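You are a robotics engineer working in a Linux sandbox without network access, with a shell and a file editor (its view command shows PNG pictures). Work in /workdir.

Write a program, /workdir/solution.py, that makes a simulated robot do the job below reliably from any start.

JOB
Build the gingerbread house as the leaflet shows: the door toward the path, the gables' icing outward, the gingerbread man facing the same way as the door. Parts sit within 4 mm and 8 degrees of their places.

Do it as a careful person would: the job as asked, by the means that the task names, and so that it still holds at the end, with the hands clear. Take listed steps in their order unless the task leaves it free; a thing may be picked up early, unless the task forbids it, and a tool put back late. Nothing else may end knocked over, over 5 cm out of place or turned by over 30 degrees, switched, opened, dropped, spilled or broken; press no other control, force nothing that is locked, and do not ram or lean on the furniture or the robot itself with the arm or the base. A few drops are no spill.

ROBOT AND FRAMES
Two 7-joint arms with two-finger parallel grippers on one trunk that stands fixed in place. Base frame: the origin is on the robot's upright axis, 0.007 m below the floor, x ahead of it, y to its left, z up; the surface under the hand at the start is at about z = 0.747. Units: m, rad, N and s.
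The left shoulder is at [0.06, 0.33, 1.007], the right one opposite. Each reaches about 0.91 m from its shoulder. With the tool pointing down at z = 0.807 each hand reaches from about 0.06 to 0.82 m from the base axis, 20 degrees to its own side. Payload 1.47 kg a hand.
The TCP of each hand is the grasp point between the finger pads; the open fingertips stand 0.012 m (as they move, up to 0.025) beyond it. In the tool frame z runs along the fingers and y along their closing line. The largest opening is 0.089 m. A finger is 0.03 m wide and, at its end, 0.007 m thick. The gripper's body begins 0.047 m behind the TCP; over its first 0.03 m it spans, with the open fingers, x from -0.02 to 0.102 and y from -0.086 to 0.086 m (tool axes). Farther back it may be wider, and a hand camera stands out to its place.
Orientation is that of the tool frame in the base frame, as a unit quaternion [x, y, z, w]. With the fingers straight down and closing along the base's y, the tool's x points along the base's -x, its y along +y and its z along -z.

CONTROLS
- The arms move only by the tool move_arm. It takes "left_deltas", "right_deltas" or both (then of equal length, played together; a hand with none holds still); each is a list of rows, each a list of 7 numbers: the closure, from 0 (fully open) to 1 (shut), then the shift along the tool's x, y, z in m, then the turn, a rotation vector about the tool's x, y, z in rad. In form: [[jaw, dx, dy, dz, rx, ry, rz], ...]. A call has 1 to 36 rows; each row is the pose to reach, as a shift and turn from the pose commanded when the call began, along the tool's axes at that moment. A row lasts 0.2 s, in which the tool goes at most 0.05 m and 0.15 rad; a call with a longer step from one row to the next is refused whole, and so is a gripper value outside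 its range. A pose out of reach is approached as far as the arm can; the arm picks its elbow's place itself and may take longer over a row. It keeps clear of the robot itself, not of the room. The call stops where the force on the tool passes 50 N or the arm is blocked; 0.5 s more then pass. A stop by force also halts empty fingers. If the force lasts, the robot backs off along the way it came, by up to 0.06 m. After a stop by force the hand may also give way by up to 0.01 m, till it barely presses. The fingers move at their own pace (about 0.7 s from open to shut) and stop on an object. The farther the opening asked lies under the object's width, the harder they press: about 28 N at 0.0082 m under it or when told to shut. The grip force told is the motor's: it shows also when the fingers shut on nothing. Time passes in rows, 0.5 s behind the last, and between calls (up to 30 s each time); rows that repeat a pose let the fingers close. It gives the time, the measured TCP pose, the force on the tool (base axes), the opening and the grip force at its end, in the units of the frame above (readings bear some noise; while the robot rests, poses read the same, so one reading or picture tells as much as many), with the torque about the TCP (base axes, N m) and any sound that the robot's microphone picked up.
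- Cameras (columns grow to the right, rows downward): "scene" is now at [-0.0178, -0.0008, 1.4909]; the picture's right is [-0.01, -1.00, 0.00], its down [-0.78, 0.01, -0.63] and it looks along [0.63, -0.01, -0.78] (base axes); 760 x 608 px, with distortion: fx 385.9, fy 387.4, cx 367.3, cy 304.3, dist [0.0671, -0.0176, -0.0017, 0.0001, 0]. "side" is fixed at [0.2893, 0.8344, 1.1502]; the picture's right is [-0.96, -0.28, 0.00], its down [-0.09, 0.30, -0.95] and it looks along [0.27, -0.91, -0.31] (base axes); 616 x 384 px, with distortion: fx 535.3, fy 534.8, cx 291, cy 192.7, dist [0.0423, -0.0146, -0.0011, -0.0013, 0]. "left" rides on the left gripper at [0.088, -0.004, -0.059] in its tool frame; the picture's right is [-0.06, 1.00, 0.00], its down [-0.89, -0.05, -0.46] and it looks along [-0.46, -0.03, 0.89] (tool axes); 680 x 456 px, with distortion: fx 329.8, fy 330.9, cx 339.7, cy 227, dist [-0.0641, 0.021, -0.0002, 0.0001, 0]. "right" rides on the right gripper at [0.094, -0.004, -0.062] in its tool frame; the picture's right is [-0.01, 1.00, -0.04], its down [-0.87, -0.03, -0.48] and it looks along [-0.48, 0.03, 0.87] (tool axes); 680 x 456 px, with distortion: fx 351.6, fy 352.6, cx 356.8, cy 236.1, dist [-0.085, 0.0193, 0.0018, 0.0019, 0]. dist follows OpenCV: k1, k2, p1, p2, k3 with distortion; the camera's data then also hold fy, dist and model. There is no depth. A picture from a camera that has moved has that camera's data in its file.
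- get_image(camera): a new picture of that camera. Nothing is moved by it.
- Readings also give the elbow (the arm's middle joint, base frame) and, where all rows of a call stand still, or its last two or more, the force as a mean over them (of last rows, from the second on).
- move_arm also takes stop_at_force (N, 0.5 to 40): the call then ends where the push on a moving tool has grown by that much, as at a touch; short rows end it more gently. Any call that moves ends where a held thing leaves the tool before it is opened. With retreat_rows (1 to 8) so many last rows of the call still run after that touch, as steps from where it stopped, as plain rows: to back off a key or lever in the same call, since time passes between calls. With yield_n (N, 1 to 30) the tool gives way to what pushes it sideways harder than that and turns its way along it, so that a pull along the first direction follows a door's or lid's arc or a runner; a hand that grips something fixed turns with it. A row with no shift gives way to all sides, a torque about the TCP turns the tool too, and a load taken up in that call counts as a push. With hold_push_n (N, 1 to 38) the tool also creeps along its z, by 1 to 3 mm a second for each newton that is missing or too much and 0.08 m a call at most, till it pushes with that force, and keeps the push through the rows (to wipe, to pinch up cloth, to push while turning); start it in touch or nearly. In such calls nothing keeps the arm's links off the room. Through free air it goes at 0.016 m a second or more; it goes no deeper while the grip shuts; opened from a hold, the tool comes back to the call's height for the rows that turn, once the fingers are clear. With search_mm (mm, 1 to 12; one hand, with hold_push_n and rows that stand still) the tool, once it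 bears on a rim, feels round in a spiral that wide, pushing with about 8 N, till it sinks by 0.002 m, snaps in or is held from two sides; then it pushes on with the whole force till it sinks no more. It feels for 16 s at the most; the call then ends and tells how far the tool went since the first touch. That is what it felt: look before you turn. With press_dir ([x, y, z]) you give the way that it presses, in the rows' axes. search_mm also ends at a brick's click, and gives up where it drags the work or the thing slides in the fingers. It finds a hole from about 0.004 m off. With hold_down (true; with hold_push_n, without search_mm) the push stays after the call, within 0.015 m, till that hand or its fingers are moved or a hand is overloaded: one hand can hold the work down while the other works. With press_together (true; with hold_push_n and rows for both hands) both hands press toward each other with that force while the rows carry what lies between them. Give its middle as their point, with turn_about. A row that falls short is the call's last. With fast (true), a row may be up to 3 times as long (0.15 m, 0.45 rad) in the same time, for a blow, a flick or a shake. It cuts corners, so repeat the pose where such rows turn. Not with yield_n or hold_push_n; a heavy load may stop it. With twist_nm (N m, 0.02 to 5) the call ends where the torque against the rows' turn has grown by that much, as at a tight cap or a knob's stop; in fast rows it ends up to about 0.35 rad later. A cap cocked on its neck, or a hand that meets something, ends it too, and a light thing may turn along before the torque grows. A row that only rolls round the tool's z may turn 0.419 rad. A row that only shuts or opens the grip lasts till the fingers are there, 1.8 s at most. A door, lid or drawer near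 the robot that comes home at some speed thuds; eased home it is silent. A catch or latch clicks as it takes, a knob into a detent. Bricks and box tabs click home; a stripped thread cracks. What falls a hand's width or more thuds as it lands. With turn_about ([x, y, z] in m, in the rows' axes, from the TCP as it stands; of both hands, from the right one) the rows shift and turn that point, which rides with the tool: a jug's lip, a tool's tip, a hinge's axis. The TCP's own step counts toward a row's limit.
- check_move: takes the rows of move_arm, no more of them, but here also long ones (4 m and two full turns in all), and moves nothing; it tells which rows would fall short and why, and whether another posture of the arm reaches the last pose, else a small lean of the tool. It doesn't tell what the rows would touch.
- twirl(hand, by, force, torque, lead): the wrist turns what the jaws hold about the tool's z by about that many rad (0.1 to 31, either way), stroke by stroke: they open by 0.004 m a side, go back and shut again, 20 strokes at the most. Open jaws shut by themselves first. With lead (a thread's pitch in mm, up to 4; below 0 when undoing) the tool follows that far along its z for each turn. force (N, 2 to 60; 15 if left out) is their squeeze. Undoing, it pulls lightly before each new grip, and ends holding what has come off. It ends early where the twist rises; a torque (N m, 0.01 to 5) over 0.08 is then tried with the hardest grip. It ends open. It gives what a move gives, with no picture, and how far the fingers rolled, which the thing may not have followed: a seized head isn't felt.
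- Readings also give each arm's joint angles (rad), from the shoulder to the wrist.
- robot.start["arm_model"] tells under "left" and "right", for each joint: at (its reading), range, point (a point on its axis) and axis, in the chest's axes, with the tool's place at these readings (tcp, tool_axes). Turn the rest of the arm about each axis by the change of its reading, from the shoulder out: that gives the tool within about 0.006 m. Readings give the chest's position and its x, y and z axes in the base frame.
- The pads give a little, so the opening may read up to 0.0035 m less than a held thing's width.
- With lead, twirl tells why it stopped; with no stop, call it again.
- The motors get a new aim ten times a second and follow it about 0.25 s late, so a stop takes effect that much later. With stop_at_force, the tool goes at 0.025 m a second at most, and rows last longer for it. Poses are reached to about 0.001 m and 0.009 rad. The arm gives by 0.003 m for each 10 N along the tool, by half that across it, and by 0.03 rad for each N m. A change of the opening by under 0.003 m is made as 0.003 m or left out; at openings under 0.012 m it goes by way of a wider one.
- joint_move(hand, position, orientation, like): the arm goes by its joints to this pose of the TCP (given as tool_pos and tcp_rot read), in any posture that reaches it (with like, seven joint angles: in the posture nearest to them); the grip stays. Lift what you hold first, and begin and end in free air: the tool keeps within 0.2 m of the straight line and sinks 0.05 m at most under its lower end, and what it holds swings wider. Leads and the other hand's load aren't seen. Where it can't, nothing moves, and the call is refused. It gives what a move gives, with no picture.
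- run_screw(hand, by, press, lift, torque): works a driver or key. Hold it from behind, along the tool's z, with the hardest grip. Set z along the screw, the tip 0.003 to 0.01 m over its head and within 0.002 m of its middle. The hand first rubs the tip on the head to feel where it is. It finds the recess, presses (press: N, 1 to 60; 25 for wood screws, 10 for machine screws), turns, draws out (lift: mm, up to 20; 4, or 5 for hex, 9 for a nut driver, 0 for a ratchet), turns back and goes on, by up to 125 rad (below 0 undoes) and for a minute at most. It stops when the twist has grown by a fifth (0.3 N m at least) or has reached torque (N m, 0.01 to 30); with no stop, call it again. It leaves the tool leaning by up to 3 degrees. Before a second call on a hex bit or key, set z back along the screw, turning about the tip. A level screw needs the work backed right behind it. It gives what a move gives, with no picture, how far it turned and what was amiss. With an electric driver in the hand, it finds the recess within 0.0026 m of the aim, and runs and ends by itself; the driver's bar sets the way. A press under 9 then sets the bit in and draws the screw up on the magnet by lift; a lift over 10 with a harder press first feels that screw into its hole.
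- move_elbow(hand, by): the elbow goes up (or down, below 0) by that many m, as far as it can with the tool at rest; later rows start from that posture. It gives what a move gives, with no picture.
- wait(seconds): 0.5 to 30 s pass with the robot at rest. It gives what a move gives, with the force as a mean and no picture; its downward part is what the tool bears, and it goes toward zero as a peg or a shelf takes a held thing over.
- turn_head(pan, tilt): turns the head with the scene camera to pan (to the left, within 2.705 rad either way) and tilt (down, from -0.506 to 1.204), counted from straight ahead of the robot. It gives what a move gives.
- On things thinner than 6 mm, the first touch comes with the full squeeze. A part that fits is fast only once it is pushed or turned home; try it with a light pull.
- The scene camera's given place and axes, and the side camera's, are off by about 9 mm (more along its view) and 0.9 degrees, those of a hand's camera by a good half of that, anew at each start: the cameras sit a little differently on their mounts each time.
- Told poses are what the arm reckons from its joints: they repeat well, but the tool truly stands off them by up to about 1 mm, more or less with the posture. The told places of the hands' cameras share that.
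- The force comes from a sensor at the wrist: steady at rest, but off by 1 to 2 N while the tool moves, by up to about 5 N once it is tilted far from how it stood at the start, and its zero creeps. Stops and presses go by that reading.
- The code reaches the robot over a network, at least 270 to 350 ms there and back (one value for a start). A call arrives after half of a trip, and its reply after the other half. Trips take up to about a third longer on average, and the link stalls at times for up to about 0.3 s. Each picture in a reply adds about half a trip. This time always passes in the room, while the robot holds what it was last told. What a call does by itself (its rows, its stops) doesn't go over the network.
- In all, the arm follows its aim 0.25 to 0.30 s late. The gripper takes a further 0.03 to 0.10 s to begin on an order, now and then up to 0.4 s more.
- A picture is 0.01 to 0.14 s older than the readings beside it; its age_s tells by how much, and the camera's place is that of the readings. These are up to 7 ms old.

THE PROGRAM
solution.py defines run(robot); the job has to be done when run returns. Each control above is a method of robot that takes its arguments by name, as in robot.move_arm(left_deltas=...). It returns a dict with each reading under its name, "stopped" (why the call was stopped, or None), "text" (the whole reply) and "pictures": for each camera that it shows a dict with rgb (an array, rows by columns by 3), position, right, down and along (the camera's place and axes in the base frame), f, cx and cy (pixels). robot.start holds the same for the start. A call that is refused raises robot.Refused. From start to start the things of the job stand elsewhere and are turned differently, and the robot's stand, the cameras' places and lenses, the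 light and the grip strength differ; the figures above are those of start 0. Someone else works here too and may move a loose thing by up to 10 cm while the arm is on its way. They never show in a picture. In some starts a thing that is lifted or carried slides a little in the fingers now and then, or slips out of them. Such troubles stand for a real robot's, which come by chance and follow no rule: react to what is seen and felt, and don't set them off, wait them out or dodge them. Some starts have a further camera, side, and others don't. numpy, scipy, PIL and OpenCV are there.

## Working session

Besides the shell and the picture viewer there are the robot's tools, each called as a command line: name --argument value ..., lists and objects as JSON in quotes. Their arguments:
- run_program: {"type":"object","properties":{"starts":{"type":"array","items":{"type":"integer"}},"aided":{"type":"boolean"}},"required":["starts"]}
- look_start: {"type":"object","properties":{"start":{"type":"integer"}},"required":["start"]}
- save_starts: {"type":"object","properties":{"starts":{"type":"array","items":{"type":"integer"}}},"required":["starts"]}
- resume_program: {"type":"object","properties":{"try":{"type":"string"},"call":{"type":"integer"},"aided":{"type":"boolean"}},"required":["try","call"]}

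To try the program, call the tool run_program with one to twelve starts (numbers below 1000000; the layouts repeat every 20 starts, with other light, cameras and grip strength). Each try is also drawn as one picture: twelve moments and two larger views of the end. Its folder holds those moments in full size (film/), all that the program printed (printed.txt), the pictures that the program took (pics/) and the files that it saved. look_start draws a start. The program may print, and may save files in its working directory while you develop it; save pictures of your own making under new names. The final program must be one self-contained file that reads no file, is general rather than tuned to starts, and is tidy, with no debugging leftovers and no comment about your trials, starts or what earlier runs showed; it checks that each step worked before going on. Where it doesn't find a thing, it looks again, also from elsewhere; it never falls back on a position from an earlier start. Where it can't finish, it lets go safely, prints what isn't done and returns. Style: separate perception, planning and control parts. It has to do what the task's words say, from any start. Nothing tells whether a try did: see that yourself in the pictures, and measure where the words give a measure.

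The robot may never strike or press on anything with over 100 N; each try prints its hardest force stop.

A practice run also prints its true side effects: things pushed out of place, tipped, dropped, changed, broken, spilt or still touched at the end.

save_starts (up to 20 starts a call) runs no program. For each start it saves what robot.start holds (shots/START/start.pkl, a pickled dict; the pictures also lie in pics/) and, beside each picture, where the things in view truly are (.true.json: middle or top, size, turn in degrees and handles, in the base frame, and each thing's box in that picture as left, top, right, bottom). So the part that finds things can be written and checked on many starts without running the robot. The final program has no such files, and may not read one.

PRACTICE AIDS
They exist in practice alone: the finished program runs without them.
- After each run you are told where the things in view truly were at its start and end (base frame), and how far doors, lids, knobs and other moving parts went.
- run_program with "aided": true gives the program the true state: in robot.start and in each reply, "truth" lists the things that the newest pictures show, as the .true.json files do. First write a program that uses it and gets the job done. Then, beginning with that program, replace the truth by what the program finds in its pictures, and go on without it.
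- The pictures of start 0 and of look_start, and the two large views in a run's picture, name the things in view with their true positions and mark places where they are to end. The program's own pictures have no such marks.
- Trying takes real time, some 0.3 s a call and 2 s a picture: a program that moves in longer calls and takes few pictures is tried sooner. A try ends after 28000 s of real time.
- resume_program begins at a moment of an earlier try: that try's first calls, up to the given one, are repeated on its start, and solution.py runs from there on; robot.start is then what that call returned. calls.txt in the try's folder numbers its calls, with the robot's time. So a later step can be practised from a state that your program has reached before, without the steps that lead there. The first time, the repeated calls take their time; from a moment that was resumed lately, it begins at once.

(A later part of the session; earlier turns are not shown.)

```bash
cd /workdir && ls && wc -l src/*.py && cat src/00_geometry.py src/10_models.py
```

```text
build.py
dev
pics
runs
shots
solution.py
src
start0
tab.py
   116 src/00_geometry.py
   374 src/10_models.py
    91 src/15_scene.py
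   661 src/20_perception.py
   210 src/30_paths.py
   297 src/35_grips.py
   189 src/40_control.py
   164 src/50_survey.py
   226 src/60_job.py
  2328 total
"""Builds the gingerbread house as its leaflet shows.

Models describe the things and the gripper. Perception fits those models to the edges in the
pictures. Planning picks viewpoints, grips and paths. Control moves the arms. The job ties them
together and checks each step. Poses are 4 x 4 matrices; lengths are in m, named angles in degrees.
"""
import heapq
import itertools
from contextlib import suppress
from copy import copy
from dataclasses import dataclass, field, replace
from functools import cache, cached_property

import cv2
import numpy as np
from scipy.spatial import KDTree
from scipy.spatial.transform import Rotation

# ======================================================================================
# Geometry
# ======================================================================================

IDENTITY = np.eye(4)
UP = np.array([0.0, 0.0, 1.0])


def pose(rotation=np.eye(3), position=(0, 0, 0)):
    matrix = np.eye(4)
    matrix[:3, :3], matrix[:3, 3] = rotation, position
    return matrix


def shift(x=0.0, y=0.0, z=0.0):
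    return pose(position=(x, y, z))


def turn(axis, degrees):
    return pose(Rotation.from_euler(axis, degrees, degrees=True).as_matrix())


def screw(step):
    """The pose given by a shift and a rotation vector."""
    return pose(Rotation.from_rotvec(step[3:]).as_matrix(), step[:3])


def about(point, motion):
    """The motion with its turn centred on the point."""
    return pose(position=point) @ motion @ pose(position=-np.asarray(point))


def inverse(matrix):
    return np.linalg.inv(matrix)


def carried(matrix, points):
    return np.asarray(points) @ matrix[:3, :3].T + matrix[:3, 3]


def length(vectors):
    return np.linalg.norm(vectors, axis=-1)


def unit(vectors):
    return vectors / np.maximum(length(vectors), 1e-12)[..., None]


def dot(a, b):
    return (a * b).sum(-1)


def angle_between(a, b):
    """The angle, in degrees, of the turn from one pose to another."""
    return np.degrees(np.arccos(np.clip(((a[:3, :3] * b[:3, :3]).sum() - 1) / 2, -1, 1)))


def heading(degrees):
    return np.array([np.cos(np.radians(degrees)), np.sin(np.radians(degrees)), 0.0])


def bearing(vector):
    return np.degrees(np.arctan2(vector[1], vector[0]))


def rectangle(half_x, half_y, x=0.0, y=0.0):
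    return np.array([(-1, -1), (1, -1), (1, 1), (-1, 1)]) * (half_x, half_y) + (x, y)


def arc(radius, x=0.0, y=0.0, first=0.0, last=342.0, count=20):
    angles = np.radians(np.linspace(first, last, count))
    return radius * np.c_[np.cos(angles), np.sin(angles)] + (x, y)


def mirrored(right_half):
    """A counterclockwise outline from its right half, listed from the bottom up."""
    right = [tuple(corner) for corner in right_half]
    return np.array(right + [(-x, y) for x, y in right[::-1] if x > 1e-6])


def beads(start, end, spacing):
    """Evenly spaced points along a line."""
    count = max(1, int(round(length(end - start) / spacing)))
    return start + (np.arange(count)[:, None] + 0.5) / count * (end - start)


def trapezoids(outline):
    """Cuts a polygon into trapezoids with level tops and bottoms."""
    levels = np.unique(outline[:, 1].round(5))
    sides = list(zip(outline, np.roll(outline, -1, 0)))
    for low, high in zip(levels, levels[1:]):
        middle = (low + high) / 2
        cuts = [[a[0] + (b[0] - a[0]) * (y - a[1]) / (b[1] - a[1]) for y in (low, high)]
                for a, b in sides if (a[1] - middle) * (b[1] - middle) < 0]
        cuts.sort(key=sum)
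        for left, right in zip(cuts[::2], cuts[1::2]):
            yield np.array([(left[0], low), (right[0], low), (right[1], high), (left[1], high)])


# ======================================================================================
# Models
# ======================================================================================

SPACING = 0.004
THICKNESS = 0.008
UPRIGHT = turn("x", 90)  # lays a plate's drawing into its x-z plane, the iced face toward -y
FLAT = [(0, 1, 0), (0, -1, 0)]
SIDEWAYS, ENDWAYS = turn("z", 90), turn("x", 90) @ turn("y", 90)  # frames for closing along a part's x and its z
PITCH = 35.0
RIDGE_Y, RIDGE_Z = 0.030, 0.105
SLAB, BOARD = 0.010, 0.009
FULL_OPENING = 0.089


@dataclass
class Pinch:
    """A way to hold a part: the pads close along the frame's y and cover one of the areas of the outline (x, z)."""
    frame: np.ndarray
    width: float
    outline: np.ndarray
    areas: tuple
    offsets: tuple
    angles: range = range(0, 360, 15)
    play: float = 0.006
    penalty: float = 0.0


class Shape:
    """A rigid thing with its origin under its middle."""

    def __init__(self, name, clarity=0.55):
        self.name = name
        self.clarity = clarity  # the share of its edges that pictures can be expected to show
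        self.edges = np.zeros((0, 4, 3))  # point, direction, and the normals of the two faces
        self.solids = np.zeros((0, 6, 4))  # convex pieces, as planes
        self.skin = np.zeros((0, 3))
        self.icing = np.zeros((0, 4, 3))  # the last of the edges, which are white lines
        self.form = self  # the shape without its icing
        self.paint = {}  # colour -> points and normals
        self.same = [IDENTITY]  # turns that change nothing
        self.alike = [IDENTITY]  # turns that change only the decoration
        self.mimics = []  # turns that nearly keep the outline
        self.stands = [(0, 0, -1)]  # sides it can be set down on
        self.lies = []  # other sides it can rest on
        self.pinches = []

    def line(self, start, end, normal, other):
        points = beads(start, end, SPACING)
        rest = np.broadcast_to([unit(end - start), normal, other], (len(points), 3, 3))
        self.edges = np.concatenate([self.edges, np.concatenate([points[:, None], rest], 1)])

    def loop(self, outline, level, frame=IDENTITY, facing=1, walls=1):
        """The edges round a level face; walls is 1 round a block, -1 round a hole, 0 round a print."""
        corners = carried(frame, np.c_[outline, np.full(len(outline), level)])
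        axis = frame[:3, 2]
        for start, end in zip(corners, np.roll(corners, -1, 0)):
            wall = walls * np.cross(unit(end - start), axis) if walls else facing * axis
            self.line(start, end, facing * axis, wall)

    def prism(self, outline, low, high, frame=IDENTITY, colour=None, edges=True):
        lower, upper = (carried(frame, np.c_[outline, np.full(len(outline), h)]) for h in (low, high))
        axis = frame[:3, 2]
        sides = np.cross(unit(np.roll(lower, -1, 0) - lower), axis)
        if edges:
            self.loop(outline, low, frame, -1)
            self.loop(outline, high, frame)
            for k in range(len(outline)):
                self.line(lower[k], upper[k], sides[k - 1], sides[k])
        for piece in trapezoids(outline):
            corners = carried(frame, np.c_[piece, np.full(4, low)])
            normals = np.cross(unit(np.roll(corners, -1, 0) - corners), axis)
            normals[0], normals[2] = -frame[:3, 1], frame[:3, 1]
            planes = np.r_[np.c_[normals, dot(normals, corners)],
                           [[*-axis, -axis @ lower[0]], [*axis, axis @ upper[0]]]]
            self.solids = np.concatenate([self.solids, planes[None]])
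        inside = filling(outline)
        faces = [(carried(frame, np.c_[inside, np.full(len(inside), h)]), s * axis)
                 for h, s in ((low, -1), (high, 1))]
        rim = [lower, upper]
        for k in range(len(outline)):
            foot = beads(lower[k], lower[(k + 1) % len(outline)], SPACING)
            wall = foot[:, None] + beads(low * axis, high * axis, SPACING) - low * axis
            faces.append((wall.reshape(-1, 3), sides[k]))
            rim += [foot, foot + (high - low) * axis]
        self.skin = np.concatenate([self.skin, *rim, *(points for points, _ in faces)])
        for points, normal in faces if colour else ():
            self.coat(colour, points, normal)

    def coat(self, colour, points, normal):
        patch = np.stack([points, np.broadcast_to(normal, points.shape)], 1)
        self.paint[colour] = np.concatenate([self.paint.get(colour, np.zeros((0, 2, 3))), patch])

    def pipe(self, drawing, frame=UPRIGHT):
        """A line of white icing on a plate."""
        corners = carried(frame, np.c_[drawing, np.full(len(drawing), THICKNESS / 2 + 0.0005)])
        for start, end in zip(corners, corners[1:]):
            self.line(start, end, frame[:3, 2], frame[:3, 2])
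        self.icing = self.edges[len(self.form.edges):]

    def iced(self, name):
        """A part of this form, to pipe icing on."""
        shape = copy(self)
        shape.name = name
        return shape

    @cached_property
    def middle(self):
        return (self.skin.min(0) + self.skin.max(0)) / 2

    @cached_property
    def corners(self):
        return np.array(list(itertools.product(*zip(self.skin.min(0), self.skin.max(0)))))

    @cached_property
    def twins(self):
        """All turns that keep the form."""
        return [a @ b for a in self.same for b in self.alike]

    @cached_property
    def radius(self):
        return length(self.skin - self.middle).max()


def filling(outline, spacing=SPACING):
    """Points spread over the inside of a polygon."""
    low, high = outline.min(0), outline.max(0)
    axes = [beads(low[k:k + 1], high[k:k + 1], spacing)[:, 0] for k in (0, 1)]
    contour = (outline * 1000).astype(np.float32)
    return np.array([p for p in itertools.product(*axes)
                     if cv2.pointPolygonTest(contour, (p[0] * 1000, p[1] * 1000), True) > 0.2])


def plate(name, outline, clarity, colour="baked"):
    shape = Shape(name, clarity)
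    shape.prism(outline, -THICKNESS / 2, THICKNESS / 2, UPRIGHT, colour)
    shape.stands += FLAT
    shape.pinches.append(Pinch(IDENTITY, THICKNESS, outline, (7.5e-4, 5.2e-4, 3.3e-4),
                               (0, -0.008, 0.008, -0.018, 0.018)))
    return shape


def edge_pinch(frame, width, low, high, offsets=(0, -0.007, 0.007, -0.011, 0.011, -0.015, 0.015), **options):
    """Holding a plate by two of its edges, which run from low to high along the frame's z."""
    outline = rectangle(THICKNESS / 2, (high - low) / 2, 0, (high + low) / 2)
    return Pinch(frame, width, outline, (0.006 * min(high - low, 0.03), 3.3e-5), offsets, penalty=1.0, **options)


def gables():
    shape = plate("gable", mirrored([(0.050, 0), (0.050, 0.0563), (0.0589, 0.0503), (0.0696, 0.0648),
                                     (0.0638, 0.0688), (0.0595, 0.0633), (0, RIDGE_Z)]), 0.55)
    shape.alike = [IDENTITY, turn("z", 180)]
    shape.stands += [(-0.957, 0, -0.289), (0.957, 0, -0.289)]
    for flip in shape.alike:  # too wide for the jaws, but for the wedge of foot and slope
        frame = flip @ shift(x=0.15) @ turn("y", PITCH / 2) @ ENDWAYS
        shape.pinches.append(edge_pinch(frame, 0.08, -0.126, -0.096, (0,), angles=range(90, 360, 180), play=0.0045))
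    door, window = shape.iced("door gable"), shape.iced("window gable")
    for gable in (door, window):
        gable.pipe([(-0.047, 0.0656), (0, 0.0985), (0.047, 0.0656)])
    door.pipe(arc(0.008, 0, 0.079, 0, 360, 15))
    door.pipe([(0.014, 0.02), *arc(0.014, 0, 0.043, 0, 180, 10), (-0.014, 0.02)])
    window.pipe(arc(0.0188, 0, 0.057, 0, 360, 31))
    window.pipe([(-0.017, 0.057), (0.017, 0.057)])
    window.pipe([(0, 0.040), (0, 0.074)])
    return door, window


def side_wall():
    shape = plate("side wall", rectangle(0.044, 0.034, 0, 0.034), 0.62)
    shape.same = [IDENTITY, turn("z", 180)]
    shape.alike = [IDENTITY, about((0, 0, 0.034), turn("x", 180))]
    shape.stands += [(1, 0, 0), (-1, 0, 0)]
    shape.lies = [(0, 0, 1)]
    shape.pinches.append(edge_pinch(shift(z=0.034) @ ENDWAYS, 0.068, -0.044, 0.044))
    shape = shape.iced(shape.name)
    for side, x, bar in itertools.product(shape.same, (-0.02, 0.02), (-1, 0, 1)):
        shape.pipe([(x + bar * 0.0112, 0.026), (x + bar * 0.0112, 0.050)], side @ UPRIGHT)
        shape.pipe([(x - 0.01, 0.038 + bar * 0.0128), (x + 0.01, 0.038 + bar * 0.0128)], side @ UPRIGHT)
    return shape


def man():
    half = [(0, 0.022), (0.003, 0), (0.013, 0), (0.014, 0.004), (0.0138, 0.011), (0.0105, 0.035), (0.0203, 0.036),
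            (0.024, 0.0405), (0.0203, 0.0455), (0.008, 0.048), *arc(0.0105, 0, 0.0575, -45, 90, 8)]
    shape = plate("gingerbread man", mirrored(half), 0.48)
    shape.alike = [IDENTITY, turn("z", 180)]
    shape.pinches += [edge_pinch(SIDEWAYS, 0.048, 0.037, 0.045), edge_pinch(SIDEWAYS, 0.028, 0.002, 0.012),
                      edge_pinch(shift(z=0.034) @ ENDWAYS, 0.068, -0.004, 0.004)]
    shape = shape.iced(shape.name)
    shape.pipe(arc(0.0058, 0, 0.0573, 215, 325, 6))
    for side in (-1, 1):
        shape.pipe([(side * 0.018, z) for z in (0.037, 0.0397, 0.0423, 0.045)])
        shape.pipe([(side * 0.0035, 0.061), (side * 0.0045, 0.061)])
    return shape


def tree():
    shape = plate("tree", mirrored([(0.0125, 0), (0.014, 0.005), (0.014, 0.0177), (0.027, 0.0177), (0.0123, 0.037),
                                    (0.020, 0.037), (0.0073, 0.0545), (0.013, 0.0545), (0, 0.074)]), 0.38, "green")
    shape.same = [IDENTITY, turn("z", 180)]
    shape.pinches += [edge_pinch(SIDEWAYS, 0.040, 0.033, 0.041), edge_pinch(SIDEWAYS, 0.028, 0.002, 0.014),
                      edge_pinch(shift(z=0.037) @ ENDWAYS, 0.074, -0.004, 0.004)]
    return shape


def roof_panel():
    shape, outline = Shape("roof panel"), rectangle(0.0352, 0.0617)
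    shape.prism(outline, 0, THICKNESS, colour="baked")
    shape.prism(arc(0.0094), THICKNESS, 0.022, colour="red")
    shape.prism(arc(0.0062), 0.022, 0.027, colour="red", edges=False)
    shape.loop(arc(0.0062), 0.027)
    shape.same = [IDENTITY, turn("z", 180)]
    shape.stands += [(1, 0, 0), (-1, 0, 0), (0, 1, 0), (0, -1, 0)]
    shape.lies = [(0, 0, 1), (0.545, 0, 0.838), (0, 0.322, 0.947)]
    shape.mimics = [about((0, 0, THICKNESS / 2), turn("x", 180))]
    gumdrop = rectangle(0.003, 0.0075, 0, 0.0155)
    shape.pinches = [Pinch(turn("z", yaw), 0.019, gumdrop, (7.5e-5, 5.5e-5), (0, -0.006, 0.006, -0.012, 0.012),
                           range(120, 241, 15), penalty=0.2 * bool(yaw % 90)) for yaw in range(0, 180, 30)]
    core = shift(z=THICKNESS / 2)
    shape.pinches += [edge_pinch(core @ SIDEWAYS @ turn("y", 90), 0.071, -0.062, 0.062),
                      Pinch(core @ UPRIGHT, THICKNESS, outline, (5.2e-4,), (0, -0.018, 0.018), penalty=2.0)]
    return shape


def chimney():
    shape = Shape("chimney", 0.54)
    shape.prism(mirrored([(0, 0.0104), (0.0158, 0), (0.0158, 0.0375)]), -0.013, 0.013, UPRIGHT, "baked")
    shape.edges = shape.edges[shape.edges[:, 0, 2] < 0.037]
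    shape.prism(rectangle(0.0162, 0.0132), 0.0375, 0.0405, colour="pale")
    shape.same = [IDENTITY, turn("z", 180)]
    shape.stands += [(1, 0, 0), (-1, 0, 0), *FLAT]
    shape.lies = [(0, 0, 1)]
    shape.mimics = [about((0, 0, 0.023), turn(axis, angle) @ turn("z", yaw))
                    for axis in "xy" for angle in range(0, 360, 90) for yaw in (0, 90) if axis == "x" or angle % 180]
    shape.pinches = [Pinch(turn("z", yaw), width, rectangle(half, 0.0145, 0, 0.0265), (4.5e-4, 2.5e-4),
                           (0, -0.005, 0.005), play=0.008)
                     for yaw, width, half in ((0, 0.0265, 0.016), (90, 0.0325, 0.013))]
    return shape


def stick():
    shape = Shape("peppermint stick", 0.42)
    shape.prism(arc(0.006), 0, 0.055)
    bands = np.arange(0.0025, 0.055, 0.005)
    for level, colour in zip(bands, itertools.cycle(("pale", "red"))):
        shape.coat(colour, np.c_[arc(0.006), np.full(20, level)], np.c_[arc(1), np.zeros(20)])
    for level in np.r_[bands[1::2] - 0.002, bands[1::2] + 0.002]:
        ring = np.c_[arc(0.006, count=10, last=324), np.full(10, level)]
        for start, end in zip(ring, np.roll(ring, -1, 0)):
            outward = np.cross(unit(end - start), UP)
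            shape.line(start, end, outward, outward)
    flips = (IDENTITY, about((0, 0, 0.0275), turn("y", 180)))
    shape.same = [flip @ turn("z", yaw) for flip in flips for yaw in range(0, 360, 30)]
    shape.stands += [(1, 0, 0)]
    shape.pinches = [Pinch(IDENTITY, 0.012, rectangle(0.002, 0.0275, 0, 0.0275), (1.1e-4, 7e-5, 3e-5),
                           (0, -0.006, 0.006, -0.012, 0.012), range(90, 181, 15)),
                     edge_pinch(shift(z=0.0275) @ ENDWAYS, 0.055, -0.005, 0.005, play=0.008)]
    return shape


def house_base():
    shape = Shape("house base")
    shape.prism(rectangle(0.125, 0.100), -SLAB, 0, colour="white", edges=False)
    shape.loop(rectangle(0.1239, 0.099), -0.0004, walls=0)
    shape.prism(rectangle(0.057, 0.059, 0, RIDGE_Y), 0, 0.0106, edges=False)
    shape.loop(rectangle(0.0411, 0.0433, 0, RIDGE_Y), 0.0106)
    shape.loop(rectangle(0.0518, 0.0541, 0, RIDGE_Y), 0.012, walls=-1)
    for y, colour in ((-0.044, "red"), (-0.064, "green"), (-0.084, "red")):
        shape.loop(arc(0.0085, 0, y), 0, walls=0)
        shape.coat(colour, np.c_[arc(0.004, 0, y), np.zeros(20)], UP)
    for side, colour in ((-1, "green"), (1, "baked")):
        shape.prism(rectangle(0.0208, 0.0106, side * 0.092, -0.030), 0, 0.010, colour=colour)
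        shape.prism(arc(0.0104, side * 0.036, -0.072), 0, 0.0128)
        shape.loop(arc(0.0064, side * 0.036, -0.072), 0.0128, walls=-1)
    return shape


def rack_board():
    shape = Shape("rack board", 0.45)
    shape.prism(rectangle(0.075, 0.135), -BOARD, -0.0007, colour="grey")
    for half, x, y in ((0.0206, -0.042, -0.115), (0.0206, 0.042, -0.115), (0.051, 0, -0.062), (0.051, 0, -0.008),
                       (0.0575, 0, 0.050), (0.0575, 0, 0.115)):
        shape.prism(rectangle(half, 0.0104, x, y), 0, 0.0102)
    return shape


def roof_board():
    shape = Shape("roof board")
    shape.prism(rectangle(0.095, 0.145), -BOARD, -0.0007, colour="grey")
    for y in (0.0, 0.075):
        shape.prism(arc(0.0107, 0.062, y), 0, 0.0135)
        shape.loop(arc(0.0068, 0.062, y), 0.0135, walls=-1)
    return shape


def leaflet():
    shape = Shape("leaflet")
    shape.prism(rectangle(0.21, 0.1485, 0, 0.1485), -0.003, 0, shift(0, -0.097, 0.005) @ turn("x", 60), "white")
    return shape


def squeezed(shape, grip):
    """The shape as it looks between the pads: it gives a little along their closing line."""
    look, axis = copy(shape), grip.tool[:3, 1]
    look.edges = shape.edges.copy()
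    look.edges[:, 0] -= 0.0005 / grip.width * np.outer((shape.edges[:, 0] - grip.tool[:3, 3]) @ axis, axis)
    return look


def fingertip(opening):
    """How far the fingertips stand beyond the TCP: the fingers swing on links."""
    return np.sqrt(0.055 ** 2 - (opening / 2 - 0.009) ** 2) - 0.0302


@cache
def gripper_boxes(opening):
    """The gripper and wrist as boxes (low corner, high corner) in the tool frame; the fingers come first."""
    gap, tip = opening / 2, fingertip(opening)
    boxes = []
    for inner, outer, back, front in ((0, 0.007, 0.020, 0), (0, 0.013, 0.038, 0.020), (0.001, 0.025, 0.050, 0.038),
                                      (0.001, 0.041, 0.070, 0.050)):
        boxes += [((-0.015, gap + inner, tip - back), (0.015, gap + outer, tip - front)),
                  ((-0.015, -gap - outer, tip - back), (0.015, -gap - inner, tip - front))]
    wide = max(0.062, gap + 0.042)
    boxes += [((-0.022, -wide, -0.10), (0.022, wide, -0.047)), ((0, -0.028, -0.11), (0.110, 0.028, -0.047)),
              ((-0.045, -0.055, -0.29), (0.045, 0.055, -0.09))]
    return np.array(boxes)


@cache
def gripper(opening, whole):
    """The gripper, or just the fingers, which its own camera sees."""
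    shape = Shape("gripper")
    for low, high in gripper_boxes(opening)[:None if whole else -3]:
        shape.prism(rectangle(*(high - low)[:2] / 2, *(high + low)[:2] / 2), low[2], high[2], edges=False)
    return shape


def open_fingers():
    """The outline of the fully open fingertips, as the hand's own camera sees it."""
    shape, gap, tip = Shape("fingers"), FULL_OPENING / 2, fingertip(FULL_OPENING) - 0.0008
    lines = (((0.012, 0, 0), (-0.012, 0, 0)), ((-0.0144, 0, -0.004), (-0.0144, 0, -0.024)),
             ((0.016, 0.007, -0.002), (0.016, 0.007, -0.014)), ((0.016, 0.0015, -0.002), (0.016, 0.0075, -0.002)))
    for side, line in itertools.product((-1, 1), lines):
        shape.line(*(np.array(line) + (0, gap, tip)) * (1, side, 1), UP, UP)
    return shape


FINGERS = open_fingers()
BASE, RACK_BOARD, ROOF_BOARD, LEAFLET = house_base(), rack_board(), roof_board(), leaflet()
GABLES = DOOR_GABLE, WINDOW_GABLE = gables()
SIDE_WALL, ROOF_PANEL, CHIMNEY, MAN, TREE, STICK = side_wall(), roof_panel(), chimney(), man(), tree(), stick()


def roof_place(yaw):
    return shift(0, RIDGE_Y, RIDGE_Z) @ turn("z", yaw) @ turn("y", PITCH) @ shift(x=0.0363)


# The leaflet's steps, with the places in the frame of the base, whose path runs toward -y.
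STEPS = [
    (DOOR_GABLE, shift(0, RIDGE_Y - 0.049)),
    (WINDOW_GABLE, shift(0, RIDGE_Y + 0.049) @ turn("z", 180)),
    (SIDE_WALL, shift(0.047, RIDGE_Y) @ turn("z", 90)),
    (SIDE_WALL, shift(-0.047, RIDGE_Y) @ turn("z", 90)),
    (ROOF_PANEL, roof_place(180)),
    (ROOF_PANEL, roof_place(0)),
    (CHIMNEY, shift(0, RIDGE_Y, RIDGE_Z)),
    (MAN, shift(0.092, -0.030)),
    (TREE, shift(-0.092, -0.030)),
    (STICK, shift(-0.036, -0.072)),
    (STICK, shift(0.036, -0.072)),
]
```

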